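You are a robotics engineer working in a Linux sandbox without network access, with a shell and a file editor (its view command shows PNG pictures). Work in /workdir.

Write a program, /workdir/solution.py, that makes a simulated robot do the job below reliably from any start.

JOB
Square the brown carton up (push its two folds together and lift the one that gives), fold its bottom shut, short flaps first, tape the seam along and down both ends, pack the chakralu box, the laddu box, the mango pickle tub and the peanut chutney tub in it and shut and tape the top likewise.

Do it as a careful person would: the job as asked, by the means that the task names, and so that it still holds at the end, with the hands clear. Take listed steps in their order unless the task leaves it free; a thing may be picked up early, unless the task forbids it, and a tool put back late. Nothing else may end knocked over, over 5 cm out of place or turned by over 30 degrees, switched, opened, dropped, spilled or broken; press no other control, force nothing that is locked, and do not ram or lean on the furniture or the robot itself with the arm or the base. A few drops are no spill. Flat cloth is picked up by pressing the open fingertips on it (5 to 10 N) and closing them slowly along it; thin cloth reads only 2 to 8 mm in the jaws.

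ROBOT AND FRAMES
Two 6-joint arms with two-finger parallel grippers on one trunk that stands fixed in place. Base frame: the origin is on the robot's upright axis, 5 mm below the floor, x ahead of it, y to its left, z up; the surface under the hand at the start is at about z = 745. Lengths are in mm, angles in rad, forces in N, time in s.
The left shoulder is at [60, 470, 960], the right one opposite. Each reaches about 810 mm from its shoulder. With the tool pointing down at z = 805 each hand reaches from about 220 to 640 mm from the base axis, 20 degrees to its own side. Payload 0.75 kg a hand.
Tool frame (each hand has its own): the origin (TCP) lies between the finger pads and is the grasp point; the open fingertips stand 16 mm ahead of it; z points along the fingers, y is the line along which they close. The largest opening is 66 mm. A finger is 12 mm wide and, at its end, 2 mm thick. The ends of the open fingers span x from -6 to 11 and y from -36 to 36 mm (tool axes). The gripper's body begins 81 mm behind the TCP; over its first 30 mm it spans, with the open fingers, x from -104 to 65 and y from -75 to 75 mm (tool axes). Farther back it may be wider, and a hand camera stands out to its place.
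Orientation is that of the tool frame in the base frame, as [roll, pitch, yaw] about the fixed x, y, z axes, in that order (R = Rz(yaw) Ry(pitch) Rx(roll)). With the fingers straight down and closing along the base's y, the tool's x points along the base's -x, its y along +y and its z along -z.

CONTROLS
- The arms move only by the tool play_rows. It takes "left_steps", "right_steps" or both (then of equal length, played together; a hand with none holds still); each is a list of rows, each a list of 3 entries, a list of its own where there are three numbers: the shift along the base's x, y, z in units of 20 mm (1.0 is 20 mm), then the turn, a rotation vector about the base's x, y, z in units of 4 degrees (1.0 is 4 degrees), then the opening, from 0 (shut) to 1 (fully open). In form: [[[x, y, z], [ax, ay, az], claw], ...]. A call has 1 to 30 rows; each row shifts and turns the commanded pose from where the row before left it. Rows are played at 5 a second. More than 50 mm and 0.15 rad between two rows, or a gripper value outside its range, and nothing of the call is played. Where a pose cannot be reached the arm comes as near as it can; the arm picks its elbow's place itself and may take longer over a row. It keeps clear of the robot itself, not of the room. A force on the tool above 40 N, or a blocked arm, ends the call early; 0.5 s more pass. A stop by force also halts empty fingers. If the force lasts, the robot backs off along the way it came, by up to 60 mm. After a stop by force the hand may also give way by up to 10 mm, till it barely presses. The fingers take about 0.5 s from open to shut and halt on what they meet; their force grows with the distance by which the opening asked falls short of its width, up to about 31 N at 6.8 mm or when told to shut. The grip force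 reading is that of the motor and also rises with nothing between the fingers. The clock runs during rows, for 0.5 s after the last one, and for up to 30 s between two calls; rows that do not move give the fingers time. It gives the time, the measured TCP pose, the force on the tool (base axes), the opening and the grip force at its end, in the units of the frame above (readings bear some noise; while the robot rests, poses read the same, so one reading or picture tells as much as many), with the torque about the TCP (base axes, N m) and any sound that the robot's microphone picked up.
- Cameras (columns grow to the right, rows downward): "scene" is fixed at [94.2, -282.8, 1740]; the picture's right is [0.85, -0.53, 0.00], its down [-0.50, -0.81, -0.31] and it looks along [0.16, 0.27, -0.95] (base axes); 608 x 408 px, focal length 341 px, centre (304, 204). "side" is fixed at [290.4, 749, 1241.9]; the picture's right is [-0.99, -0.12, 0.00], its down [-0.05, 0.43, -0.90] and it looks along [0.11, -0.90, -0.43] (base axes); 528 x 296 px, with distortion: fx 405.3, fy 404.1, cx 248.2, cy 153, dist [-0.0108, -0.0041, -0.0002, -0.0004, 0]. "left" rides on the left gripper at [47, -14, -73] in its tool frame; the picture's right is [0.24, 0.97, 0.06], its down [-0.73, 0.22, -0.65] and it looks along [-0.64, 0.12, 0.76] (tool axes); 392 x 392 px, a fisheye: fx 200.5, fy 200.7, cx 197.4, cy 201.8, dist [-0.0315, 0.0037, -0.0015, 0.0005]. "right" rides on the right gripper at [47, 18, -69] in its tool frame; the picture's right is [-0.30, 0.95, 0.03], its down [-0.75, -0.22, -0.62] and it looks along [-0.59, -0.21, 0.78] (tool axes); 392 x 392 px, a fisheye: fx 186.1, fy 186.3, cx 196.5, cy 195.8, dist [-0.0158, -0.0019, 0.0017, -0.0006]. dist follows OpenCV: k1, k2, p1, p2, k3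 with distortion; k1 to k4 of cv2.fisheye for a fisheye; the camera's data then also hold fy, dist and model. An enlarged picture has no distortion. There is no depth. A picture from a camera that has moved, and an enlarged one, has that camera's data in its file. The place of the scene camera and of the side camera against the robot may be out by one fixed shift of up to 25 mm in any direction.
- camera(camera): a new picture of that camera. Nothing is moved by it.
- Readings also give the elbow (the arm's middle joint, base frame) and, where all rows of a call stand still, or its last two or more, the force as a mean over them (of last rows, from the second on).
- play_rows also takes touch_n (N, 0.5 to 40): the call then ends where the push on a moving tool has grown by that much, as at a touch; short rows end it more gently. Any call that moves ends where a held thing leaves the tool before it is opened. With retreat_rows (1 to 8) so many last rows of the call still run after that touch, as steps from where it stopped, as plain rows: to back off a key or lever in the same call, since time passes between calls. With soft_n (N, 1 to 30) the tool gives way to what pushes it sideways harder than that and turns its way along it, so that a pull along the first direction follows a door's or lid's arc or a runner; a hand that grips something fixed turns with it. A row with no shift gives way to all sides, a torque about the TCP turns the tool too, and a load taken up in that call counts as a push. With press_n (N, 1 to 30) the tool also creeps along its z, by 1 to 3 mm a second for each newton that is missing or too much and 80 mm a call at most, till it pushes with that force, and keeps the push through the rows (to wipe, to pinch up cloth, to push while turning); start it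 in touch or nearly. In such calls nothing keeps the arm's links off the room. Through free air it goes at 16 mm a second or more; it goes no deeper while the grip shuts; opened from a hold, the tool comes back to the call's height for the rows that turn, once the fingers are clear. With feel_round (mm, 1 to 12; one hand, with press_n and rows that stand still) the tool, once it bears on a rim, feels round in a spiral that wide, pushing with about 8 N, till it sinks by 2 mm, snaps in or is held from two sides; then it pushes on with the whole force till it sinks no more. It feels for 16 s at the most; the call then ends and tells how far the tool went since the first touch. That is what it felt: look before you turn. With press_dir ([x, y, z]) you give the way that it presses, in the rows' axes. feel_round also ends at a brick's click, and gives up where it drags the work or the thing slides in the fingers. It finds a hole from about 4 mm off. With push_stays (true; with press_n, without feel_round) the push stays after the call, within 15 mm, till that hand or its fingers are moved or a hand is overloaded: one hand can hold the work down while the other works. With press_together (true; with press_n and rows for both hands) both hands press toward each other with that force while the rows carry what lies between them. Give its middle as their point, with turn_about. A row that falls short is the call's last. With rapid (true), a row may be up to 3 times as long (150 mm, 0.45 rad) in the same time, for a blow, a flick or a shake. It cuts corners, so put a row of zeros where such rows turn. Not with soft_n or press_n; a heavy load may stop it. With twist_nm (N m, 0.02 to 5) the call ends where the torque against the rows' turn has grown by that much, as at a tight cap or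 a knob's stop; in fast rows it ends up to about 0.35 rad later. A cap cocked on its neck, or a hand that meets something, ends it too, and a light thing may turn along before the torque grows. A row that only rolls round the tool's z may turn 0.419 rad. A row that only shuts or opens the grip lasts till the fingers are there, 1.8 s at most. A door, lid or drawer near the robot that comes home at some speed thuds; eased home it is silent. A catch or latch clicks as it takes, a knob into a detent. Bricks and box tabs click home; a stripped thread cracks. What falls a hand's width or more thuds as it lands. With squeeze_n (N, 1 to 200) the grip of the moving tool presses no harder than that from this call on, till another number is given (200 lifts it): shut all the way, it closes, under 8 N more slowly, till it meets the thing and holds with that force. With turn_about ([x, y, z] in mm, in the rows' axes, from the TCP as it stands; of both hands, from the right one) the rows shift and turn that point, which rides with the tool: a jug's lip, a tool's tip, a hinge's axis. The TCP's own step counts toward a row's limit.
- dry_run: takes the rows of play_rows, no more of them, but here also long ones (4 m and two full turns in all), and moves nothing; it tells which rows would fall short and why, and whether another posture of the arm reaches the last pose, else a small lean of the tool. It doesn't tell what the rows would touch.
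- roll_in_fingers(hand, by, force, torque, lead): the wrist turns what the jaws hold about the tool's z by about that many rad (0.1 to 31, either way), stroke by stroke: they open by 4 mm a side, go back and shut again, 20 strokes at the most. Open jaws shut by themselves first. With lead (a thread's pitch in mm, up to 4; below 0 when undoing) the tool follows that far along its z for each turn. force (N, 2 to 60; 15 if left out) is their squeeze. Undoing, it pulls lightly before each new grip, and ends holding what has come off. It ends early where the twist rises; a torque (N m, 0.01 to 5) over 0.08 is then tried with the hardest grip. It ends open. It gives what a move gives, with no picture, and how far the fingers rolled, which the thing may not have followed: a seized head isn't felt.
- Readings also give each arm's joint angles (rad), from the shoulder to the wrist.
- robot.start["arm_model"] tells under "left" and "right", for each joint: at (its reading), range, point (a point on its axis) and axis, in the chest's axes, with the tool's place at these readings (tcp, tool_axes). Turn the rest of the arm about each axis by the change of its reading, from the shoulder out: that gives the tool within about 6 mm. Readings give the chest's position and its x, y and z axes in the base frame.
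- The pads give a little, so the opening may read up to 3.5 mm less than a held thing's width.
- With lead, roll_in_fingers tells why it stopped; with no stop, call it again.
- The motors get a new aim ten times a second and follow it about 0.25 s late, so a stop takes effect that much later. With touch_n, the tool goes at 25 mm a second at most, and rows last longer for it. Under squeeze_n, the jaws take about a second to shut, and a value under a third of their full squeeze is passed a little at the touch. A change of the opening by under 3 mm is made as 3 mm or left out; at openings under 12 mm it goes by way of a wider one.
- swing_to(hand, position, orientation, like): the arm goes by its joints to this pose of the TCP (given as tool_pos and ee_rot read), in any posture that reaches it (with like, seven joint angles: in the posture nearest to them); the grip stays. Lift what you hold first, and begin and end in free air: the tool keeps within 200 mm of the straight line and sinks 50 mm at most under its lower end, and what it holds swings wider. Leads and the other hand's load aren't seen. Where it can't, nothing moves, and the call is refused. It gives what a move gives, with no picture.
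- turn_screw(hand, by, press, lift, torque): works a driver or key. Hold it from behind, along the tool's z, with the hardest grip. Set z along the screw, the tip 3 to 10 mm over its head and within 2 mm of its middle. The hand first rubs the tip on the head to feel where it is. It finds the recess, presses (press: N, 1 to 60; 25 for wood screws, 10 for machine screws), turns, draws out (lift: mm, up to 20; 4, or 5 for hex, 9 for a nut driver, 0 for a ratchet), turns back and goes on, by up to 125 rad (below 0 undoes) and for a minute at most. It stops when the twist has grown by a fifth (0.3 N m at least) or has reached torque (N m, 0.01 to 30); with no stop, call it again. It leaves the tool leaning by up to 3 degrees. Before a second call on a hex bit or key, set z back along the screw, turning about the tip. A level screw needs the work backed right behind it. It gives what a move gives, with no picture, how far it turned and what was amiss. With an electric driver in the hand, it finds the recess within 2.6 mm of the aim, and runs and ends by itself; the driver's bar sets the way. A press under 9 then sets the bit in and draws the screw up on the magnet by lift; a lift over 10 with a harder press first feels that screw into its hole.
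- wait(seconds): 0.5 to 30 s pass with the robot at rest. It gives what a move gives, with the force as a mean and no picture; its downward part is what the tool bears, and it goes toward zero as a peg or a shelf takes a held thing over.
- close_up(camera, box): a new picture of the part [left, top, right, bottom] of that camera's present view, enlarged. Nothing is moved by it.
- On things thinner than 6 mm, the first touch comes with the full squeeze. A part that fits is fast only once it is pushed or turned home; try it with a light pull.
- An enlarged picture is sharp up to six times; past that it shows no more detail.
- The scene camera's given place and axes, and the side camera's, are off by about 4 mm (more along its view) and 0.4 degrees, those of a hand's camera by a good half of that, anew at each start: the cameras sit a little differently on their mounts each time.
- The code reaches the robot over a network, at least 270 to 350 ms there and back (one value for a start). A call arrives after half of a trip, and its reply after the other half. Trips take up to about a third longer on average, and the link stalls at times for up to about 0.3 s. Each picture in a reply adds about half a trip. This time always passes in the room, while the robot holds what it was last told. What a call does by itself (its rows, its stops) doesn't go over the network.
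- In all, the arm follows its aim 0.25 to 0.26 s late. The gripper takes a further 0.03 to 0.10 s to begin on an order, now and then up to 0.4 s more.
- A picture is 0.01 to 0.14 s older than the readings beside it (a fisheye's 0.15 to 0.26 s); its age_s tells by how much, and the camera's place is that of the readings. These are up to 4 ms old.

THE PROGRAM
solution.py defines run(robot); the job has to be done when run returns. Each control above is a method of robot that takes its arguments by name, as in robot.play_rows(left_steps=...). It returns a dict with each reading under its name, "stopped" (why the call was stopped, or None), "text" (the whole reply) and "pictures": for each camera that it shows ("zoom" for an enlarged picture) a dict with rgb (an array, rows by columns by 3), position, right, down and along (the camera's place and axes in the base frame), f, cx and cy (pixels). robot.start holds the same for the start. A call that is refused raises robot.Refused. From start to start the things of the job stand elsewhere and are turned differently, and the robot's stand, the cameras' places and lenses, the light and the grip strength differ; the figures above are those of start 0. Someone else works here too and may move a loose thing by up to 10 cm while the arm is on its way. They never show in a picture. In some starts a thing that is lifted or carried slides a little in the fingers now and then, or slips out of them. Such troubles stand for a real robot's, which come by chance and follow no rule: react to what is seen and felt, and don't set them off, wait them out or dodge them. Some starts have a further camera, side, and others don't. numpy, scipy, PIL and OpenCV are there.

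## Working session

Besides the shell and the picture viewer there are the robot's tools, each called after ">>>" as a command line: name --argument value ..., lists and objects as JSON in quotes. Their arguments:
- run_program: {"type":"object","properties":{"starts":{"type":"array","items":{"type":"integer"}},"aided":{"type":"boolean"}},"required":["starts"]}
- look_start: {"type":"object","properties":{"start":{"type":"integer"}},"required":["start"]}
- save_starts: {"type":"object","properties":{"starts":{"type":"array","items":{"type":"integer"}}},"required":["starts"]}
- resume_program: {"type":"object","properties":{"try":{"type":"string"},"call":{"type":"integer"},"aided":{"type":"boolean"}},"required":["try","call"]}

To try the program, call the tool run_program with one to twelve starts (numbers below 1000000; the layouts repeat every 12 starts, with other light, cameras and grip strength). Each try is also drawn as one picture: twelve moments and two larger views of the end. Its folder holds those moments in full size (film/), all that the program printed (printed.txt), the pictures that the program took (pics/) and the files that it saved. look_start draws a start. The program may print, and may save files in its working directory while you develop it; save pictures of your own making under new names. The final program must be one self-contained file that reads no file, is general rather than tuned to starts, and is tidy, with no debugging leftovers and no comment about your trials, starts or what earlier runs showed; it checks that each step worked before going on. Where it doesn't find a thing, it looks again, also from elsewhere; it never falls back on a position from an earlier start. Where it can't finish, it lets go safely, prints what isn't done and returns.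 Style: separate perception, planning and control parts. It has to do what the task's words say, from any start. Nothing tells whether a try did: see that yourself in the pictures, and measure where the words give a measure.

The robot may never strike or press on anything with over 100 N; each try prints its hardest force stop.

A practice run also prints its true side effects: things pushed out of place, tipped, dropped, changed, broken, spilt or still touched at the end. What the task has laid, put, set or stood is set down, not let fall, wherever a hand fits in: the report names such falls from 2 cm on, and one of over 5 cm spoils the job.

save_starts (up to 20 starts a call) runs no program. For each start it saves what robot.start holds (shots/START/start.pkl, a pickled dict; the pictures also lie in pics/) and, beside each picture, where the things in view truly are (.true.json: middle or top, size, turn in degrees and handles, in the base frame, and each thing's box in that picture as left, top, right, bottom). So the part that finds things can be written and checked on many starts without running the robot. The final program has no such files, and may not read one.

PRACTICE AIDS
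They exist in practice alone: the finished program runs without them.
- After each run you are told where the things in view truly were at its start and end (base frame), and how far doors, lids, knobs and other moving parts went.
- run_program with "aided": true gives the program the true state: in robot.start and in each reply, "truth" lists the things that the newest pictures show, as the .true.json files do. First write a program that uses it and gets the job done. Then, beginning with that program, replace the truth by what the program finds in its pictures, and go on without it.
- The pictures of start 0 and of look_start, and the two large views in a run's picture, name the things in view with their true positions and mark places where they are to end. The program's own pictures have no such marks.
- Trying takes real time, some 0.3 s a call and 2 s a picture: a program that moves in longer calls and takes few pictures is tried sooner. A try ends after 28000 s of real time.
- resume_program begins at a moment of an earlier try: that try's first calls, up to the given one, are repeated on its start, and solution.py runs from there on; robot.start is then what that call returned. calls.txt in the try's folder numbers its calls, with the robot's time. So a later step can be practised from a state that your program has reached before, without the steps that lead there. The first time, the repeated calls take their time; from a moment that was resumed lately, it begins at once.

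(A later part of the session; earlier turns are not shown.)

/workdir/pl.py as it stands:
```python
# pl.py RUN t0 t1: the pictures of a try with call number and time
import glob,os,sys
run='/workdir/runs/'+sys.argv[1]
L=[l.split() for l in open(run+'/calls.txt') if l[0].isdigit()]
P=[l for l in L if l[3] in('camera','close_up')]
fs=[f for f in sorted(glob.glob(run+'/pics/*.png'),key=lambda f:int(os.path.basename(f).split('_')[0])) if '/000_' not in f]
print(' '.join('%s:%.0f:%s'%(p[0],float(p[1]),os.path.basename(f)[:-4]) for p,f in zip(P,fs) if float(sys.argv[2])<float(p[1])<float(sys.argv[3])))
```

>>> run_program --starts '[132,133,134,135,136,137,138,139,140,141,142,143]'

```text
start 132: the program ran to its end; ended at 2224 s after 783 calls; force stops 0; side effects: none; picture: runs/110_start132/film.png
truly, at the start (base frame, mm): brown carton middle [362.0, -12.0, 747.0], turned -93.0 degrees; chakralu box middle [543.0, 200.0, 763.0], turned 178.0 degrees; brown carton inside top [317.0, -10.0, 824.0], turned -93.0 degrees; laddu box middle [318.0, 220.0, 762.0], turned -150.0 degrees; mango pickle tub middle [238.0, -368.0, 765.0], turned -81.0 degrees; peanut chutney tub middle [361.0, -332.0, 765.0], turned -88.0 degrees; brown carton left wall middle [363.0, 23.0, 753.0], turned to 2.0 degrees (shut 90.0, open 0.0); brown carton left bottom flap middle [279.0, 27.0, 753.0], turned to 0.0 degrees (shut 90.0, open 0.0); brown carton left top flap middle [448.0, 19.0, 753.0], turned to 0.0 degrees (shut 90.0, open 0.0); brown carton front bottom flap middle [273.0, -8.0, 747.0], turned to 0.0 degrees (shut 90.0, open 0.0); brown carton back wall middle [355.0, -162.0, 756.0], turned to 178.0 degrees (shut 90.0, open 0.0); brown carton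 front top flap middle [451.0, -16.0, 747.0], turned to 0.0 degrees (shut 90.0, open 0.0); brown carton back top flap middle [443.0, -166.0, 756.0], turned to 0.0 degrees (shut 90.0, open 0.0); brown carton back bottom flap middle [266.0, -157.0, 756.0], turned to 0.0 degrees (shut 90.0, open 0.0); red tape gun middle [429.0, -516.0, 774.0], turned -39.0 degrees
truly, at the end (base frame, mm): brown carton middle [471.0, -134.0, 797.0], turned -52.0 degrees; chakralu box middle [480.0, -216.0, 770.0], turned -143.0 degrees; brown carton inside top [410.0, -181.0, 753.0], turned -52.0 degrees; laddu box middle [399.0, -107.0, 769.0], turned -142.0 degrees; mango pickle tub middle [438.0, -157.0, 768.0], turned 164.0 degrees; peanut chutney tub middle [382.0, -202.0, 768.0], turned 68.0 degrees; red tape gun middle [440.0, -524.0, 774.0], turned -39.0 degrees; brown carton back wall middle [349.0, -228.0, 797.0], turned to 90.0 degrees (shut 90.0, open 0.0); brown carton back top flap middle [379.0, -204.0, 848.0], turned to 90.2 degrees (shut 90.0, open 0.0); brown carton right top flap middle [455.0, -239.0, 844.0], turned to 90.0 degrees (shut 90.0, open 0.0); brown carton right wall middle [478.0, -269.0, 797.0], turned to 90.0 degrees (shut 90.0, open 0.0)
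truly, parts that move: brown carton left wall turns from 90 (shut) to 0 (open) degrees: 2 at the start, 2 to 135 on the way, 90 at the end; brown carton left bottom flap turns from 90 (shut) to 0 (open) degrees: 0 at the start, 0 to 126 on the way, 89.7 at the end; brown carton left top flap turns from 90 (shut) to 0 (open) degrees: 0 at the start, -0.8 to 124.5 on the way, 90 at the end; brown carton front bottom flap turns from 90 (shut) to 0 (open) degrees: 0 at the start, -0.8 to 90.3 on the way, 90 at the end; brown carton back wall turns from 90 (shut) to 0 (open) degrees: 178 at the start, 45 to 178 on the way, 90 at the end; brown carton front top flap turns from 90 (shut) to 0 (open) degrees: 0 at the start, -1 to 90.5 on the way, 90.3 at the end; brown carton back top flap turns from 90 (shut) to 0 (open) degrees: 0 at the start, -0.5 to 90.4 on the way, 90.2 at the end; brown carton back bottom flap turns from 90 (shut) to 0 (open) degrees: 0 at the start, 0 to 90.7 on the way, 90 at the end
Trying to tape the top: an arm did not get where it was sent.
The carton is packed and taped.

start 133: the program ran to its end; ended at 2126 s after 787 calls; force stops 0; side effects: none; picture: runs/110_start133/film.png
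truly, at the start (base frame, mm): brown carton middle [414.0, 66.0, 738.0], turned -104.0 degrees; chakralu box middle [590.0, 280.0, 756.0], turned -1.0 degrees; brown carton inside top [370.0, 77.0, 815.0], turned -104.0 degrees; laddu box middle [387.0, 285.0, 755.0], turned 2.0 degrees; mango pickle tub middle [445.0, -371.0, 756.0], turned -57.0 degrees; peanut chutney tub middle [375.0, -293.0, 756.0], turned -87.0 degrees; brown carton back wall middle [378.0, -79.0, 747.0], turned to 178.0 degrees (shut 90.0, open 0.0); brown carton back bottom flap middle [292.0, -58.0, 747.0], turned to 0.0 degrees (shut 90.0, open 0.0); brown carton left bottom flap middle [339.0, 120.0, 744.0], turned to 0.0 degrees (shut 90.0, open 0.0); brown carton left wall middle [422.0, 101.0, 744.0], turned to 2.0 degrees (shut 90.0, open 0.0); brown carton back top flap middle [465.0, -100.0, 747.0], turned to 0.0 degrees (shut 90.0, open 0.0); brown carton front bottom flap middle [327.0, 87.0, 738.0], turned to 0.0 degrees (shut 90.0, open 0.0); brown carton left top flap middle [505.0, 81.0, 744.0], turned to 0.0 degrees (shut 90.0, open 0.0); brown carton front top flap middle [500.0, 45.0, 738.0], turned to 0.0 degrees (shut 90.0, open 0.0)
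truly, at the end (base frame, mm): brown carton middle [474.0, -133.0, 788.0], turned -52.0 degrees; chakralu box middle [482.0, -220.0, 763.0], turned 39.0 degrees; brown carton inside top [413.0, -180.0, 744.0], turned -52.0 degrees; laddu box middle [396.0, -105.0, 762.0], turned 37.0 degrees; mango pickle tub middle [443.0, -153.0, 759.0], turned -51.0 degrees; peanut chutney tub middle [382.0, -199.0, 759.0], turned 98.0 degrees; brown carton back wall middle [352.0, -227.0, 788.0], turned to 90.1 degrees (shut 90.0, open 0.0); brown carton back top flap middle [382.0, -203.0, 839.0], turned to 90.2 degrees (shut 90.0, open 0.0); brown carton right top flap middle [458.0, -238.0, 835.0], turned to 90.0 degrees (shut 90.0, open 0.0)
truly, parts that move: brown carton back wall turns from 90 (shut) to 0 (open) degrees: 178 at the start, 45 to 178 on the way, 90.1 at the end; brown carton back bottom flap turns from 90 (shut) to 0 (open) degrees: 0 at the start, 0 to 90.6 on the way, 90 at the end; brown carton left bottom flap turns from 90 (shut) to 0 (open) degrees: 0 at the start, 0 to 127.6 on the way, 89.7 at the end; brown carton left wall turns from 90 (shut) to 0 (open) degrees: 2 at the start, 2 to 135 on the way, 89.9 at the end; brown carton back top flap turns from 90 (shut) to 0 (open) degrees: 0 at the start, -1.5 to 90.3 on the way, 90.2 at the end; brown carton front bottom flap turns from 90 (shut) to 0 (open) degrees: 0 at the start, -1 to 90.3 on the way, 90 at the end; brown carton left top flap turns from 90 (shut) to 0 (open) degrees: 0 at the start, -1.3 to 123.8 on the way, 90 at the end; brown carton front top flap turns from 90 (shut) to 0 (open) degrees: 0 at the start, -1.3 to 90.5 on the way, 90.3 at the end
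The carton is packed and taped.

start 134: the program ran to its end; ended at 2229 s after 815 calls; force stops 0; side effects: none; picture: runs/110_start134/film.png
truly, at the start (base frame, mm): brown carton middle [437.0, 61.0, 743.0], turned -82.0 degrees; chakralu box middle [386.0, 256.0, 759.0], turned -31.0 degrees; brown carton inside top [393.0, 54.0, 819.0], turned -82.0 degrees; laddu box middle [482.0, 213.0, 758.0], turned 0.0 degrees; mango pickle tub middle [313.0, -324.0, 760.0], turned -91.0 degrees; peanut chutney tub middle [239.0, -401.0, 760.0], turned -112.0 degrees; brown carton left bottom flap middle [348.0, 83.0, 749.0], turned to 0.0 degrees (shut 90.0, open 0.0); brown carton front bottom flap middle [349.0, 48.0, 743.0], turned to 0.0 degrees (shut 90.0, open 0.0); brown carton left wall middle [432.0, 95.0, 749.0], turned to 2.0 degrees (shut 90.0, open 0.0); brown carton back bottom flap middle [371.0, -101.0, 752.0], turned to 0.0 degrees (shut 90.0, open 0.0); brown carton back wall middle [459.0, -88.0, 752.0], turned to 178.0 degrees (shut 90.0, open 0.0); brown carton left top flap middle [516.0, 108.0, 749.0], turned to 0.0 degrees (shut 90.0, open 0.0); brown carton front top flap middle [525.0, 73.0, 743.0], turned to 0.0 degrees (shut 90.0, open 0.0); brown carton back top flap middle [547.0, -75.0, 752.0], turned to 0.0 degrees (shut 90.0, open 0.0); red tape gun middle [419.0, -451.0, 770.0], turned 74.0 degrees
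truly, at the end (base frame, mm): brown carton middle [488.0, -70.0, 793.0], turned -58.0 degrees; chakralu box middle [491.0, -155.0, 766.0], turned 32.0 degrees; brown carton inside top [423.0, -111.0, 749.0], turned -58.0 degrees; laddu box middle [419.0, -37.0, 765.0], turned 33.0 degrees; mango pickle tub middle [456.0, -87.0, 764.0], turned -122.0 degrees; peanut chutney tub middle [393.0, -129.0, 764.0], turned -50.0 degrees; red tape gun middle [418.0, -451.0, 770.0], turned 74.0 degrees
truly, parts that move: brown carton left bottom flap turns from 90 (shut) to 0 (open) degrees: 0 at the start, 0 to 126.5 on the way, 89.7 at the end; brown carton front bottom flap turns from 90 (shut) to 0 (open) degrees: 0 at the start, -2.7 to 90.3 on the way, 90 at the end; brown carton left wall turns from 90 (shut) to 0 (open) degrees: 2 at the start, 2 to 135 on the way, 90 at the end; brown carton back bottom flap turns from 90 (shut) to 0 (open) degrees: 0 at the start, 0 to 91.2 on the way, 90 at the end; brown carton back wall turns from 90 (shut) to 0 (open) degrees: 178 at the start, 45 to 178 on the way, 90 at the end; brown carton left top flap turns from 90 (shut) to 0 (open) degrees: 0 at the start, -0.2 to 123.6 on the way, 90 at the end; brown carton front top flap turns from 90 (shut) to 0 (open) degrees: 0 at the start, -0.5 to 90.6 on the way, 90.3 at the end; brown carton back top flap turns from 90 (shut) to 0 (open) degrees: 0 at the start, -0.6 to 90.3 on the way, 90.2 at the end
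The carton is packed and taped.

start 135: the program ran to its end; ended at 2258 s after 831 calls; force stops 0; side effects: none; picture: runs/110_start135/film.png
truly, at the start (base frame, mm): brown carton middle [403.0, -88.0, 738.0], turned -111.0 degrees; chakralu box middle [324.0, 263.0, 754.0], turned -19.0 degrees; brown carton inside top [361.0, -72.0, 815.0], turned -111.0 degrees; laddu box middle [302.0, -395.0, 753.0], turned -170.0 degrees; mango pickle tub middle [228.0, -347.0, 755.0], turned -100.0 degrees; peanut chutney tub middle [530.0, 184.0, 755.0], turned -77.0 degrees; brown carton back wall middle [349.0, -228.0, 747.0], turned to 178.0 degrees (shut 90.0, open 0.0); brown carton left bottom flap middle [336.0, -25.0, 744.0], turned to 0.0 degrees (shut 90.0, open 0.0); brown carton back bottom flap middle [266.0, -196.0, 747.0], turned to 0.0 degrees (shut 90.0, open 0.0); brown carton back top flap middle [432.0, -260.0, 747.0], turned to 0.0 degrees (shut 90.0, open 0.0); brown carton front bottom flap middle [320.0, -56.0, 738.0], turned to 0.0 degrees (shut 90.0, open 0.0); brown carton left wall middle [415.0, -55.0, 744.0], turned to 2.0 degrees (shut 90.0, open 0.0); brown carton left top flap middle [495.0, -86.0, 744.0], turned to 0.0 degrees (shut 90.0, open 0.0); brown carton front top flap middle [486.0, -120.0, 738.0], turned to 0.0 degrees (shut 90.0, open 0.0); red tape gun middle [537.0, -444.0, 765.0], turned 44.0 degrees
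truly, at the end (base frame, mm): brown carton middle [467.0, -130.0, 789.0], turned -52.0 degrees; chakralu box middle [478.0, -214.0, 762.0], turned 38.0 degrees; brown carton inside top [407.0, -178.0, 744.0], turned -52.0 degrees; laddu box middle [392.0, -99.0, 761.0], turned -142.0 degrees; peanut chutney tub middle [387.0, -203.0, 759.0], turned -98.0 degrees; brown carton back wall middle [346.0, -225.0, 789.0], turned to 90.1 degrees (shut 90.0, open 0.0); brown carton back top flap middle [376.0, -202.0, 839.0], turned to 90.2 degrees (shut 90.0, open 0.0); brown carton right top flap middle [452.0, -236.0, 835.0], turned to 90.0 degrees (shut 90.0, open 0.0)
truly, parts that move: brown carton back wall turns from 90 (shut) to 0 (open) degrees: 178 at the start, 45 to 178 on the way, 90.1 at the end; brown carton left bottom flap turns from 90 (shut) to 0 (open) degrees: 0 at the start, 0 to 127.3 on the way, 89.7 at the end; brown carton back bottom flap turns from 90 (shut) to 0 (open) degrees: 0 at the start, 0 to 90.5 on the way, 90 at the end; brown carton back top flap turns from 90 (shut) to 0 (open) degrees: 0 at the start, -1.1 to 90.3 on the way, 90.2 at the end; brown carton front bottom flap turns from 90 (shut) to 0 (open) degrees: 0 at the start, -0.8 to 90.3 on the way, 90 at the end; brown carton left wall turns from 90 (shut) to 0 (open) degrees: 2 at the start, 2 to 135 on the way, 89.9 at the end; brown carton left top flap turns from 90 (shut) to 0 (open) degrees: 0 at the start, -0.6 to 125.9 on the way, 90 at the end; brown carton front top flap turns from 90 (shut) to 0 (open) degrees: 0 at the start, -1.9 to 90.5 on the way, 90.3 at the end
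The carton is packed and taped.

start 136: the program ran to its end; ended at 2376 s after 846 calls; force stops 0; side effects: none; picture: runs/110_start136/film.png
truly, at the start (base frame, mm): chakralu box middle [255.0, 243.0, 757.0], turned 15.0 degrees; brown carton inside top [346.0, 40.0, 817.0], turned -73.0 degrees; laddu box middle [404.0, 298.0, 756.0], turned -2.0 degrees; mango pickle tub middle [226.0, -286.0, 758.0], turned -56.0 degrees; peanut chutney tub middle [243.0, -365.0, 758.0], turned -86.0 degrees; brown carton back bottom flap middle [348.0, -116.0, 749.0], turned to 0.0 degrees (shut 90.0, open 0.0); brown carton right bottom flap middle [362.0, -148.0, 743.0], turned to -0.0 degrees (shut 90.0, open 0.0); brown carton back wall middle [433.0, -90.0, 749.0], turned to 178.0 degrees (shut 90.0, open 0.0); brown carton right wall middle [443.0, -124.0, 743.0], turned to 2.0 degrees (shut 90.0, open 0.0); brown carton front bottom flap middle [304.0, 28.0, 740.0], turned to 0.0 degrees (shut 90.0, open 0.0); brown carton left bottom flap middle [297.0, 62.0, 747.0], turned to 0.0 degrees (shut 90.0, open 0.0); brown carton back top flap middle [518.0, -64.0, 749.0], turned to 0.0 degrees (shut 90.0, open 0.0); brown carton left wall middle [379.0, 87.0, 747.0], turned to 2.0 degrees (shut 90.0, open 0.0); brown carton right top flap middle [524.0, -99.0, 743.0], turned to -0.0 degrees (shut 90.0, open 0.0); brown carton left top flap middle [460.0, 112.0, 747.0], turned to 0.0 degrees (shut 90.0, open 0.0); brown carton front top flap middle [474.0, 80.0, 740.0], turned to 0.0 degrees (shut 90.0, open 0.0)
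truly, at the end (base frame, mm): brown carton middle [489.0, -75.0, 791.0], turned -58.0 degrees; chakralu box middle [491.0, -163.0, 765.0], turned 32.0 degrees; brown carton inside top [424.0, -116.0, 746.0], turned -58.0 degrees; laddu box middle [416.0, -45.0, 764.0], turned -147.0 degrees; mango pickle tub middle [458.0, -96.0, 761.0], turned -175.0 degrees; peanut chutney tub middle [395.0, -135.0, 761.0], turned -26.0 degrees
truly, parts that move: brown carton back bottom flap turns from 90 (shut) to 0 (open) degrees: 0 at the start, 0 to 90.6 on the way, 90 at the end; brown carton right bottom flap turns from 90 (shut) to 0 (open) degrees: -0 at the start, -0 to 129.3 on the way, 89.7 at the end; brown carton back wall turns from 90 (shut) to 0 (open) degrees: 178 at the start, 45 to 178 on the way, 90 at the end; brown carton right wall turns from 90 (shut) to 0 (open) degrees: 2 at the start, 2 to 135 on the way, 90 at the end; brown carton front bottom flap turns from 90 (shut) to 0 (open) degrees: 0 at the start, -0.8 to 90.3 on the way, 90 at the end; brown carton left bottom flap turns from 90 (shut) to 0 (open) degrees: 0 at the start, 0 to 127.4 on the way, 89.7 at the end; brown carton back top flap turns from 90 (shut) to 0 (open) degrees: 0 at the start, -0.1 to 90.3 on the way, 90.2 at the end; brown carton left wall turns from 90 (shut) to 0 (open) degrees: 2 at the start, 2 to 135 on the way, 90 at the end
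Trying to pack the chakralu box: stopped in row 8 (left hand): the held thing left the tool; the commanded pose is now the measured one.
The carton is packed and taped.

start 137: the program ran to its end; ended at 2290 s after 865 calls; force stops 0; side effects: none; picture: runs/110_start137/film.png
truly, at the start (base frame, mm): chakralu box middle [428.0, 282.0, 758.0], turned -16.0 degrees; brown carton inside top [422.0, 76.0, 817.0], turned -80.0 degrees; laddu box middle [561.0, 305.0, 757.0], turned 19.0 degrees; mango pickle tub middle [372.0, -268.0, 757.0], turned -38.0 degrees; peanut chutney tub middle [465.0, -295.0, 757.0], turned -96.0 degrees; brown carton back bottom flap middle [404.0, -79.0, 749.0], turned to 0.0 degrees (shut 90.0, open 0.0); brown carton right bottom flap middle [413.0, -113.0, 742.0], turned to -0.0 degrees (shut 90.0, open 0.0); brown carton left bottom flap middle [377.0, 104.0, 746.0], turned to 0.0 degrees (shut 90.0, open 0.0); brown carton back wall middle [491.0, -65.0, 749.0], turned to 178.0 degrees (shut 90.0, open 0.0); brown carton right wall middle [497.0, -100.0, 742.0], turned to 2.0 degrees (shut 90.0, open 0.0); brown carton left wall middle [461.0, 118.0, 746.0], turned to 2.0 degrees (shut 90.0, open 0.0); brown carton front bottom flap middle [379.0, 68.0, 740.0], turned to 0.0 degrees (shut 90.0, open 0.0); brown carton left top flap middle [544.0, 132.0, 746.0], turned to 0.0 degrees (shut 90.0, open 0.0); brown carton front top flap middle [554.0, 98.0, 740.0], turned to 0.0 degrees (shut 90.0, open 0.0); brown carton right top flap middle [581.0, -85.0, 742.0], turned to -0.0 degrees (shut 90.0, open 0.0); brown carton back top flap middle [579.0, -50.0, 749.0], turned to 0.0 degrees (shut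 90.0, open 0.0)
truly, at the end (base frame, mm): brown carton middle [483.0, -77.0, 790.0], turned -59.0 degrees; chakralu box middle [481.0, -163.0, 765.0], turned 31.0 degrees; brown carton inside top [417.0, -117.0, 746.0], turned -59.0 degrees; laddu box middle [410.0, -41.0, 764.0], turned 31.0 degrees; mango pickle tub middle [451.0, -92.0, 761.0], turned -40.0 degrees; peanut chutney tub middle [385.0, -136.0, 761.0], turned 85.0 degrees
truly, parts that move: brown carton back bottom flap turns from 90 (shut) to 0 (open) degrees: 0 at the start, 0 to 90.5 on the way, 90 at the end; brown carton right bottom flap turns from 90 (shut) to 0 (open) degrees: -0 at the start, -0 to 130.3 on the way, 89.7 at the end; brown carton left bottom flap turns from 90 (shut) to 0 (open) degrees: 0 at the start, 0 to 125.7 on the way, 89.7 at the end; brown carton back wall turns from 90 (shut) to 0 (open) degrees: 178 at the start, 45 to 178 on the way, 90.5 at the end; brown carton right wall turns from 90 (shut) to 0 (open) degrees: 2 at the start, 2 to 135 on the way, 89.5 at the end; brown carton left wall turns from 90 (shut) to 0 (open) degrees: 2 at the start, 2 to 135 on the way, 89.5 at the end; brown carton front bottom flap turns from 90 (shut) to 0 (open) degrees: 0 at the start, -0.7 to 90.3 on the way, 90 at the end; brown carton left top flap turns from 90 (shut) to 0 (open) degrees: 0 at the start, -1 to 125.3 on the way, 90 at the end
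The carton is packed and taped.

start 138: the program ran to its end; ended at 2288 s after 843 calls; force stops 0; side effects: none; picture: runs/110_start138/film.png
truly, at the start (base frame, mm): brown carton middle [452.0, 68.0, 746.0], turned -113.0 degrees; chakralu box middle [493.0, 277.0, 765.0], turned -174.0 degrees; brown carton inside top [411.0, 85.0, 823.0], turned -113.0 degrees; laddu box middle [307.0, 266.0, 763.0], turned -167.0 degrees; mango pickle tub middle [349.0, -254.0, 764.0], turned -78.0 degrees; peanut chutney tub middle [306.0, -375.0, 764.0], turned -58.0 degrees; brown carton left bottom flap middle [388.0, 133.0, 752.0], turned to 0.0 degrees (shut 90.0, open 0.0); brown carton right bottom flap middle [302.0, -69.0, 749.0], turned to -0.0 degrees (shut 90.0, open 0.0); brown carton back wall middle [394.0, -70.0, 755.0], turned to 178.0 degrees (shut 90.0, open 0.0); brown carton back bottom flap middle [312.0, -36.0, 755.0], turned to 0.0 degrees (shut 90.0, open 0.0); brown carton front bottom flap middle [371.0, 102.0, 746.0], turned to 0.0 degrees (shut 90.0, open 0.0); brown carton back top flap middle [476.0, -105.0, 755.0], turned to 0.0 degrees (shut 90.0, open 0.0); brown carton left wall middle [466.0, 100.0, 752.0], turned to 2.0 degrees (shut 90.0, open 0.0); brown carton left top flap middle [544.0, 67.0, 752.0], turned to 0.0 degrees (shut 90.0, open 0.0); brown carton front top flap middle [534.0, 33.0, 746.0], turned to 0.0 degrees (shut 90.0, open 0.0); red tape gun middle [550.0, -310.0, 773.0], turned 48.0 degrees
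truly, at the end (base frame, mm): brown carton middle [485.0, -71.0, 797.0], turned -58.0 degrees; chakralu box middle [482.0, -158.0, 772.0], turned -146.0 degrees; brown carton inside top [420.0, -112.0, 752.0], turned -58.0 degrees; laddu box middle [403.0, -34.0, 771.0], turned 34.0 degrees; mango pickle tub middle [449.0, -88.0, 767.0], turned -79.0 degrees; peanut chutney tub middle [387.0, -126.0, 767.0], turned 94.0 degrees
truly, parts that move: brown carton left bottom flap turns from 90 (shut) to 0 (open) degrees: 0 at the start, 0 to 129.7 on the way, 89.7 at the end; brown carton right bottom flap turns from 90 (shut) to 0 (open) degrees: -0 at the start, -0 to 130.2 on the way, 89.7 at the end; brown carton back wall turns from 90 (shut) to 0 (open) degrees: 178 at the start, 45 to 178 on the way, 90.1 at the end; brown carton back bottom flap turns from 90 (shut) to 0 (open) degrees: 0 at the start, 0 to 90.5 on the way, 90 at the end; brown carton front bottom flap turns from 90 (shut) to 0 (open) degrees: 0 at the start, -0.6 to 90.3 on the way, 90 at the end; brown carton back top flap turns from 90 (shut) to 0 (open) degrees: 0 at the start, -0.3 to 90.3 on the way, 90.2 at the end; brown carton left wall turns from 90 (shut) to 0 (open) degrees: 2 at the start, 2 to 135 on the way, 89.9 at the end; brown carton left top flap turns from 90 (shut) to 0 (open) degrees: 0 at the start, -1.5 to 129.7 on the way, 90 at the end
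The carton is packed and taped.

start 139: the program ran to its end; ended at 2251 s after 800 calls; force stops 0; side effects: none; picture: runs/110_start139/film.png
truly, at the start (base frame, mm): chakralu box middle [352.0, 273.0, 757.0], turned 14.0 degrees; brown carton inside top [295.0, 76.0, 817.0], turned -84.0 degrees; laddu box middle [308.0, -376.0, 756.0], turned 166.0 degrees; mango pickle tub middle [484.0, 275.0, 758.0], turned -62.0 degrees; peanut chutney tub middle [468.0, -323.0, 758.0], turned -86.0 degrees; brown carton left top flap middle [420.0, 124.0, 747.0], turned to 0.0 degrees (shut 90.0, open 0.0); brown carton left wall middle [336.0, 115.0, 747.0], turned to 2.0 degrees (shut 90.0, open 0.0); brown carton front top flap middle [428.0, 89.0, 740.0], turned to 0.0 degrees (shut 90.0, open 0.0); brown carton right wall middle [358.0, -104.0, 743.0], turned to 2.0 degrees (shut 90.0, open 0.0); brown carton back wall middle [354.0, -69.0, 749.0], turned to 178.0 degrees (shut 90.0, open 0.0); brown carton right bottom flap middle [273.0, -112.0, 743.0], turned to -0.0 degrees (shut 90.0, open 0.0); brown carton left bottom flap middle [251.0, 107.0, 747.0], turned to 0.0 degrees (shut 90.0, open 0.0); brown carton back bottom flap middle [266.0, -78.0, 749.0], turned to 0.0 degrees (shut 90.0, open 0.0); brown carton front bottom flap middle [251.0, 71.0, 740.0], turned to 0.0 degrees (shut 90.0, open 0.0); brown carton right top flap middle [442.0, -95.0, 743.0], turned to -0.0 degrees (shut 90.0, open 0.0); brown carton back top flap middle [443.0, -60.0, 749.0], turned to 0.0 degrees (shut 90.0, open 0.0)
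truly, at the end (base frame, mm): brown carton middle [468.0, -130.0, 791.0], turned -52.0 degrees; chakralu box middle [478.0, -216.0, 764.0], turned -142.0 degrees; brown carton inside top [408.0, -177.0, 746.0], turned -52.0 degrees; laddu box middle [392.0, -99.0, 763.0], turned -142.0 degrees; mango pickle tub middle [437.0, -159.0, 762.0], turned 122.0 degrees; peanut chutney tub middle [379.0, -195.0, 762.0], turned 71.0 degrees; red tape gun middle [411.0, -448.0, 767.0], turned 34.0 degrees; brown carton back wall middle [348.0, -225.0, 791.0], turned to 90.0 degrees (shut 90.0, open 0.0); brown carton back top flap middle [378.0, -201.0, 841.0], turned to 90.2 degrees (shut 90.0, open 0.0); brown carton right top flap middle [454.0, -235.0, 838.0], turned to 90.0 degrees (shut 90.0, open 0.0)
truly, parts that move: brown carton left top flap turns from 90 (shut) to 0 (open) degrees: 0 at the start, -1.4 to 125.2 on the way, 90 at the end; brown carton left wall turns from 90 (shut) to 0 (open) degrees: 2 at the start, 2 to 135 on the way, 90 at the end; brown carton front top flap turns from 90 (shut) to 0 (open) degrees: 0 at the start, -0.8 to 90.6 on the way, 90.3 at the end; brown carton right wall turns from 90 (shut) to 0 (open) degrees: 2 at the start, 2 to 135 on the way, 90 at the end; brown carton back wall turns from 90 (shut) to 0 (open) degrees: 178 at the start, 45 to 178 on the way, 90 at the end; brown carton right bottom flap turns from 90 (shut) to 0 (open) degrees: -0 at the start, -0 to 128.8 on the way, 89.7 at the end; brown carton left bottom flap turns from 90 (shut) to 0 (open) degrees: 0 at the start, 0 to 123.8 on the way, 89.7 at the end; brown carton back bottom flap turns from 90 (shut) to 0 (open) degrees: 0 at the start, 0 to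 90.6 on the way, 90 at the end
The carton is packed and taped.

start 140: the program ran to its end; ended at 2238 s after 812 calls; force stops 0; side effects: none; picture: runs/110_start140/film.png
truly, at the start (base frame, mm): brown carton middle [399.0, 40.0, 733.0], turned -87.0 degrees; chakralu box middle [411.0, 295.0, 750.0], turned -8.0 degrees; brown carton inside top [355.0, 38.0, 809.0], turned -87.0 degrees; laddu box middle [504.0, 370.0, 749.0], turned -25.0 degrees; mango pickle tub middle [329.0, -281.0, 750.0], turned -72.0 degrees; peanut chutney tub middle [447.0, -258.0, 750.0], turned -67.0 degrees; brown carton back bottom flap middle [317.0, -114.0, 742.0], turned to 0.0 degrees (shut 90.0, open 0.0); brown carton left wall middle [397.0, 75.0, 739.0], turned to 2.0 degrees (shut 90.0, open 0.0); brown carton left bottom flap middle [313.0, 71.0, 739.0], turned to 0.0 degrees (shut 90.0, open 0.0); brown carton back wall middle [406.0, -110.0, 742.0], turned to 178.0 degrees (shut 90.0, open 0.0); brown carton front bottom flap middle [310.0, 36.0, 733.0], turned to 0.0 degrees (shut 90.0, open 0.0); brown carton left top flap middle [482.0, 79.0, 739.0], turned to 0.0 degrees (shut 90.0, open 0.0); brown carton front top flap middle [488.0, 44.0, 733.0], turned to 0.0 degrees (shut 90.0, open 0.0); brown carton back top flap middle [495.0, -105.0, 742.0], turned to 0.0 degrees (shut 90.0, open 0.0)
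truly, at the end (base frame, mm): brown carton middle [482.0, -76.0, 783.0], turned -58.0 degrees; chakralu box middle [481.0, -161.0, 757.0], turned 30.0 degrees; brown carton inside top [417.0, -116.0, 739.0], turned -58.0 degrees; laddu box middle [410.0, -39.0, 756.0], turned 31.0 degrees; mango pickle tub middle [448.0, -92.0, 753.0], turned -103.0 degrees; peanut chutney tub middle [385.0, -133.0, 753.0], turned 112.0 degrees
truly, parts that move: brown carton back bottom flap turns from 90 (shut) to 0 (open) degrees: 0 at the start, 0 to 91.1 on the way, 90 at the end; brown carton left wall turns from 90 (shut) to 0 (open) degrees: 2 at the start, 2 to 135 on the way, 89.9 at the end; brown carton left bottom flap turns from 90 (shut) to 0 (open) degrees: 0 at the start, 0 to 127.5 on the way, 89.7 at the end; brown carton back wall turns from 90 (shut) to 0 (open) degrees: 178 at the start, 45 to 178 on the way, 90.1 at the end; brown carton front bottom flap turns from 90 (shut) to 0 (open) degrees: 0 at the start, -3.5 to 90.3 on the way, 90 at the end; brown carton left top flap turns from 90 (shut) to 0 (open) degrees: 0 at the start, -1 to 123.8 on the way, 90 at the end; brown carton front top flap turns from 90 (shut) to 0 (open) degrees: 0 at the start, -0.7 to 90.6 on the way, 90.3 at the end; brown carton back top flap turns from 90 (shut) to 0 (open) degrees: 0 at the start, -0.3 to 90.3 on the way, 90.2 at the end
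The carton is packed and taped.

start 141: the program ran to its end; ended at 2661 s after 962 calls; force stops 0; side effects: none; picture: runs/110_start141/film.png
truly, at the start (base frame, mm): chakralu box middle [312.0, 256.0, 755.0], turned 34.0 degrees; brown carton inside top [293.0, 57.0, 813.0], turned -89.0 degrees; laddu box middle [430.0, 250.0, 754.0], turned 27.0 degrees; mango pickle tub middle [353.0, -395.0, 754.0], turned -113.0 degrees; peanut chutney tub middle [242.0, -296.0, 754.0], turned -69.0 degrees; brown carton back wall middle [341.0, -92.0, 746.0], turned to 178.0 degrees (shut 90.0, open 0.0); brown carton right wall middle [342.0, -127.0, 739.0], turned to 2.0 degrees (shut 90.0, open 0.0); brown carton back bottom flap middle [252.0, -94.0, 746.0], turned to 0.0 degrees (shut 90.0, open 0.0); brown carton back top flap middle [430.0, -90.0, 746.0], turned to 0.0 degrees (shut 90.0, open 0.0); brown carton right bottom flap middle [257.0, -129.0, 739.0], turned to -0.0 degrees (shut 90.0, open 0.0); brown carton right top flap middle [427.0, -125.0, 739.0], turned to -0.0 degrees (shut 90.0, open 0.0); brown carton left wall middle [336.0, 93.0, 743.0], turned to 2.0 degrees (shut 90.0, open 0.0); brown carton front bottom flap middle [248.0, 56.0, 737.0], turned to 0.0 degrees (shut 90.0, open 0.0); brown carton left bottom flap middle [252.0, 91.0, 743.0], turned to 0.0 degrees (shut 90.0, open 0.0); brown carton front top flap middle [426.0, 60.0, 737.0], turned to 0.0 degrees (shut 90.0, open 0.0); brown carton left top flap middle [421.0, 95.0, 743.0], turned to 0.0 degrees (shut 90.0, open 0.0)
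truly, at the end (base frame, mm): brown carton middle [475.0, -77.0, 787.0], turned -58.0 degrees; chakralu box middle [476.0, -168.0, 762.0], turned 33.0 degrees; brown carton inside top [410.0, -118.0, 743.0], turned -58.0 degrees; laddu box middle [402.0, -44.0, 761.0], turned -149.0 degrees; mango pickle tub middle [443.0, -98.0, 757.0], turned -113.0 degrees; peanut chutney tub middle [380.0, -136.0, 757.0], turned 22.0 degrees
truly, parts that move: brown carton back wall turns from 90 (shut) to 0 (open) degrees: 178 at the start, 45 to 178 on the way, 89.9 at the end; brown carton right wall turns from 90 (shut) to 0 (open) degrees: 2 at the start, 2 to 135 on the way, 90.1 at the end; brown carton back bottom flap turns from 90 (shut) to 0 (open) degrees: 0 at the start, 0 to 90.5 on the way, 90 at the end; brown carton back top flap turns from 90 (shut) to 0 (open) degrees: 0 at the start, -0.4 to 90.3 on the way, 90.2 at the end; brown carton right bottom flap turns from 90 (shut) to 0 (open) degrees: -0 at the start, -0 to 130.9 on the way, 89.7 at the end; brown carton right top flap turns from 90 (shut) to 0 (open) degrees: -0 at the start, -1 to 128.9 on the way, 90 at the end; brown carton left wall turns from 90 (shut) to 0 (open) degrees: 2 at the start, 2 to 135 on the way, 90.1 at the end; brown carton front bottom flap turns from 90 (shut) to 0 (open) degrees: 0 at the start, -0.5 to 90.3 on the way, 90 at the end
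Trying to tape the top: there is no free place.
Trying to tape the top: the tape gun was not seen under the hand.
Trying to tape the top: the tape gun was not seen under the hand.
Trying to tape the top: the tape gun was not seen under the hand.
Trying to tape the top: the tape gun was not seen under the hand.
Trying to put the tape gun back: the right hand has no room or reach for shifting.
Trying to put the tape gun back: the tape gun was not seen under the hand.
The carton is packed and taped.

start 142: the program ran to its end; ended at 2077 s after 756 calls; force stops 0; side effects: none; picture: runs/110_start142/film.png
truly, at the start (base frame, mm): brown carton middle [431.0, -4.0, 739.0], turned -82.0 degrees; chakralu box middle [413.0, 253.0, 756.0], turned 13.0 degrees; brown carton inside top [387.0, -11.0, 816.0], turned -82.0 degrees; laddu box middle [531.0, 275.0, 755.0], turned 45.0 degrees; mango pickle tub middle [351.0, -387.0, 757.0], turned -74.0 degrees; peanut chutney tub middle [430.0, -307.0, 757.0], turned -84.0 degrees; brown carton back bottom flap middle [365.0, -165.0, 748.0], turned to 0.0 degrees (shut 90.0, open 0.0); brown carton back wall middle [453.0, -152.0, 748.0], turned to 178.0 degrees (shut 90.0, open 0.0); brown carton left bottom flap middle [342.0, 18.0, 746.0], turned to 0.0 degrees (shut 90.0, open 0.0); brown carton back top flap middle [541.0, -139.0, 748.0], turned to 0.0 degrees (shut 90.0, open 0.0); brown carton front bottom flap middle [343.0, -17.0, 739.0], turned to 0.0 degrees (shut 90.0, open 0.0); brown carton left wall middle [426.0, 31.0, 746.0], turned to 2.0 degrees (shut 90.0, open 0.0); brown carton front top flap middle [519.0, 9.0, 739.0], turned to 0.0 degrees (shut 90.0, open 0.0);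 brown carton left top flap middle [510.0, 43.0, 746.0], turned to 0.0 degrees (shut 90.0, open 0.0)
truly, at the end (base frame, mm): brown carton middle [478.0, -129.0, 790.0], turned -52.0 degrees; chakralu box middle [488.0, -212.0, 763.0], turned -144.0 degrees; brown carton inside top [418.0, -176.0, 745.0], turned -52.0 degrees; laddu box middle [407.0, -104.0, 762.0], turned 39.0 degrees; mango pickle tub middle [448.0, -151.0, 760.0], turned -69.0 degrees; peanut chutney tub middle [389.0, -198.0, 760.0], turned 101.0 degrees; brown carton back wall middle [357.0, -224.0, 790.0], turned to 90.1 degrees (shut 90.0, open 0.0); brown carton back top flap middle [387.0, -200.0, 840.0], turned to 90.2 degrees (shut 90.0, open 0.0); brown carton right top flap middle [463.0, -234.0, 836.0], turned to 90.0 degrees (shut 90.0, open 0.0)
truly, parts that move: brown carton back bottom flap turns from 90 (shut) to 0 (open) degrees: 0 at the start, 0 to 90.7 on the way, 90 at the end; brown carton back wall turns from 90 (shut) to 0 (open) degrees: 178 at the start, 45 to 178 on the way, 90.1 at the end; brown carton left bottom flap turns from 90 (shut) to 0 (open) degrees: 0 at the start, 0 to 129.1 on the way, 89.7 at the end; brown carton back top flap turns from 90 (shut) to 0 (open) degrees: 0 at the start, -0.8 to 90.3 on the way, 90.2 at the end; brown carton front bottom flap turns from 90 (shut) to 0 (open) degrees: 0 at the start, -1 to 90.3 on the way, 90 at the end; brown carton left wall turns from 90 (shut) to 0 (open) degrees: 2 at the start, 2 to 135 on the way, 89.9 at the end; brown carton front top flap turns from 90 (shut) to 0 (open) degrees: 0 at the start, -1 to 90.7 on the way, 90.3 at the end; brown carton left top flap turns from 90 (shut) to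 0 (open) degrees: 0 at the start, -0.9 to 130 on the way, 90 at the end
The carton is packed and taped.

start 143: the program ran to its end; ended at 2356 s after 856 calls; force stops 0; side effects: none; picture: runs/110_start143/film.png
truly, at the start (base frame, mm): chakralu box middle [569.0, 262.0, 762.0], turned -157.0 degrees; brown carton inside top [402.0, 43.0, 820.0], turned -79.0 degrees; laddu box middle [435.0, 315.0, 760.0], turned -155.0 degrees; mango pickle tub middle [531.0, -264.0, 761.0], turned -56.0 degrees; peanut chutney tub middle [350.0, -313.0, 761.0], turned -83.0 degrees; brown carton back bottom flap middle [386.0, -113.0, 753.0], turned to 0.0 degrees (shut 90.0, open 0.0); brown carton right bottom flap middle [396.0, -147.0, 746.0], turned to -0.0 degrees (shut 90.0, open 0.0); brown carton back wall middle [474.0, -96.0, 753.0], turned to 178.0 degrees (shut 90.0, open 0.0); brown carton left bottom flap middle [356.0, 70.0, 750.0], turned to 0.0 degrees (shut 90.0, open 0.0); brown carton right wall middle [480.0, -131.0, 746.0], turned to 2.0 degrees (shut 90.0, open 0.0); brown carton front bottom flap middle [359.0, 35.0, 744.0], turned to 0.0 degrees (shut 90.0, open 0.0); brown carton left wall middle [440.0, 85.0, 750.0], turned to 2.0 degrees (shut 90.0, open 0.0); brown carton back top flap middle [561.0, -80.0, 753.0], turned to 0.0 degrees (shut 90.0, open 0.0); brown carton right top flap middle [563.0, -115.0, 746.0], turned to -0.0 degrees (shut 90.0, open 0.0); brown carton left top flap middle [523.0, 101.0, 750.0], turned to 0.0 degrees (shut 90.0, open 0.0); brown carton front top flap middle [533.0, 67.0, 744.0], turned to 0.0 degrees (shut 90.0, open 0.0)
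truly, at the end (base frame, mm): brown carton middle [479.0, -74.0, 794.0], turned -58.0 degrees; chakralu box middle [482.0, -166.0, 769.0], turned -147.0 degrees; brown carton inside top [414.0, -115.0, 750.0], turned -58.0 degrees; laddu box middle [406.0, -42.0, 768.0], turned 34.0 degrees; mango pickle tub middle [443.0, -97.0, 765.0], turned -56.0 degrees; peanut chutney tub middle [384.0, -137.0, 765.0], turned 68.0 degrees; red tape gun middle [484.0, -431.0, 771.0], turned -4.0 degrees
truly, parts that move: brown carton back bottom flap turns from 90 (shut) to 0 (open) degrees: 0 at the start, 0 to 90.5 on the way, 90 at the end; brown carton right bottom flap turns from 90 (shut) to 0 (open) degrees: -0 at the start, -0 to 129.1 on the way, 89.7 at the end; brown carton back wall turns from 90 (shut) to 0 (open) degrees: 178 at the start, 45 to 178 on the way, 89.9 at the end; brown carton left bottom flap turns from 90 (shut) to 0 (open) degrees: 0 at the start, 0 to 124.1 on the way, 89.7 at the end; brown carton right wall turns from 90 (shut) to 0 (open) degrees: 2 at the start, 2 to 135 on the way, 90.1 at the end; brown carton front bottom flap turns from 90 (shut) to 0 (open) degrees: 0 at the start, -0.6 to 90.3 on the way, 90 at the end; brown carton left wall turns from 90 (shut) to 0 (open) degrees: 2 at the start, 2 to 135 on the way, 90.1 at the end; brown carton back top flap turns from 90 (shut) to 0 (open) degrees: 0 at the start, -1.3 to 90.3 on the way, 90.2 at the end
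The carton is packed and taped.
```

```bash
cd /workdir; python3 ver.py 110 138 139 140 141 142 143 | tail -n 6; python3 pl.py 110_start141 1650 2700 | tr ' ' '\n' | grep -v zoom | tr '\n' ' '
```

```text
138 2 ['497_zoom', '501_left', '507_right', '680_zoom', '867_zoom', '871_left', '876_right']
139 2 ['441_zoom', '445_left', '450_right', '669_zoom', '858_zoom', '862_left', '868_right']
140 2 ['472_zoom', '476_left', '482_right', '654_zoom', '833_zoom', '837_left', '842_right']
141 2 ['449_zoom', '453_left', '459_right', '626_zoom', '951_zoom', '955_left', '960_right']
142 2 ['438_zoom', '442_left', '447_right', '615_zoom', '810_zoom', '814_left', '820_right']
143 2 ['500_zoom', '504_left', '509_right', '691_zoom', '882_zoom', '886_left', '891_right']
676:1970:742_right 684:1990:750_right 692:2009:758_right 706:2032:772_right 714:2050:780_right 722:2068:789_right 736:2092:803_right 744:2113:811_right 752:2134:819_right 766:2158:833_right 774:2176:842_right 782:2196:850_right 811:2267:879_right 816:2276:884_right 834:2337:903_right 885:2489:955_left 890:2505:960_right 918:2571:989_right 926:2591:997_right 934:2612:1005_right 949:2636:1020_right 952:2640:1023_right 
```

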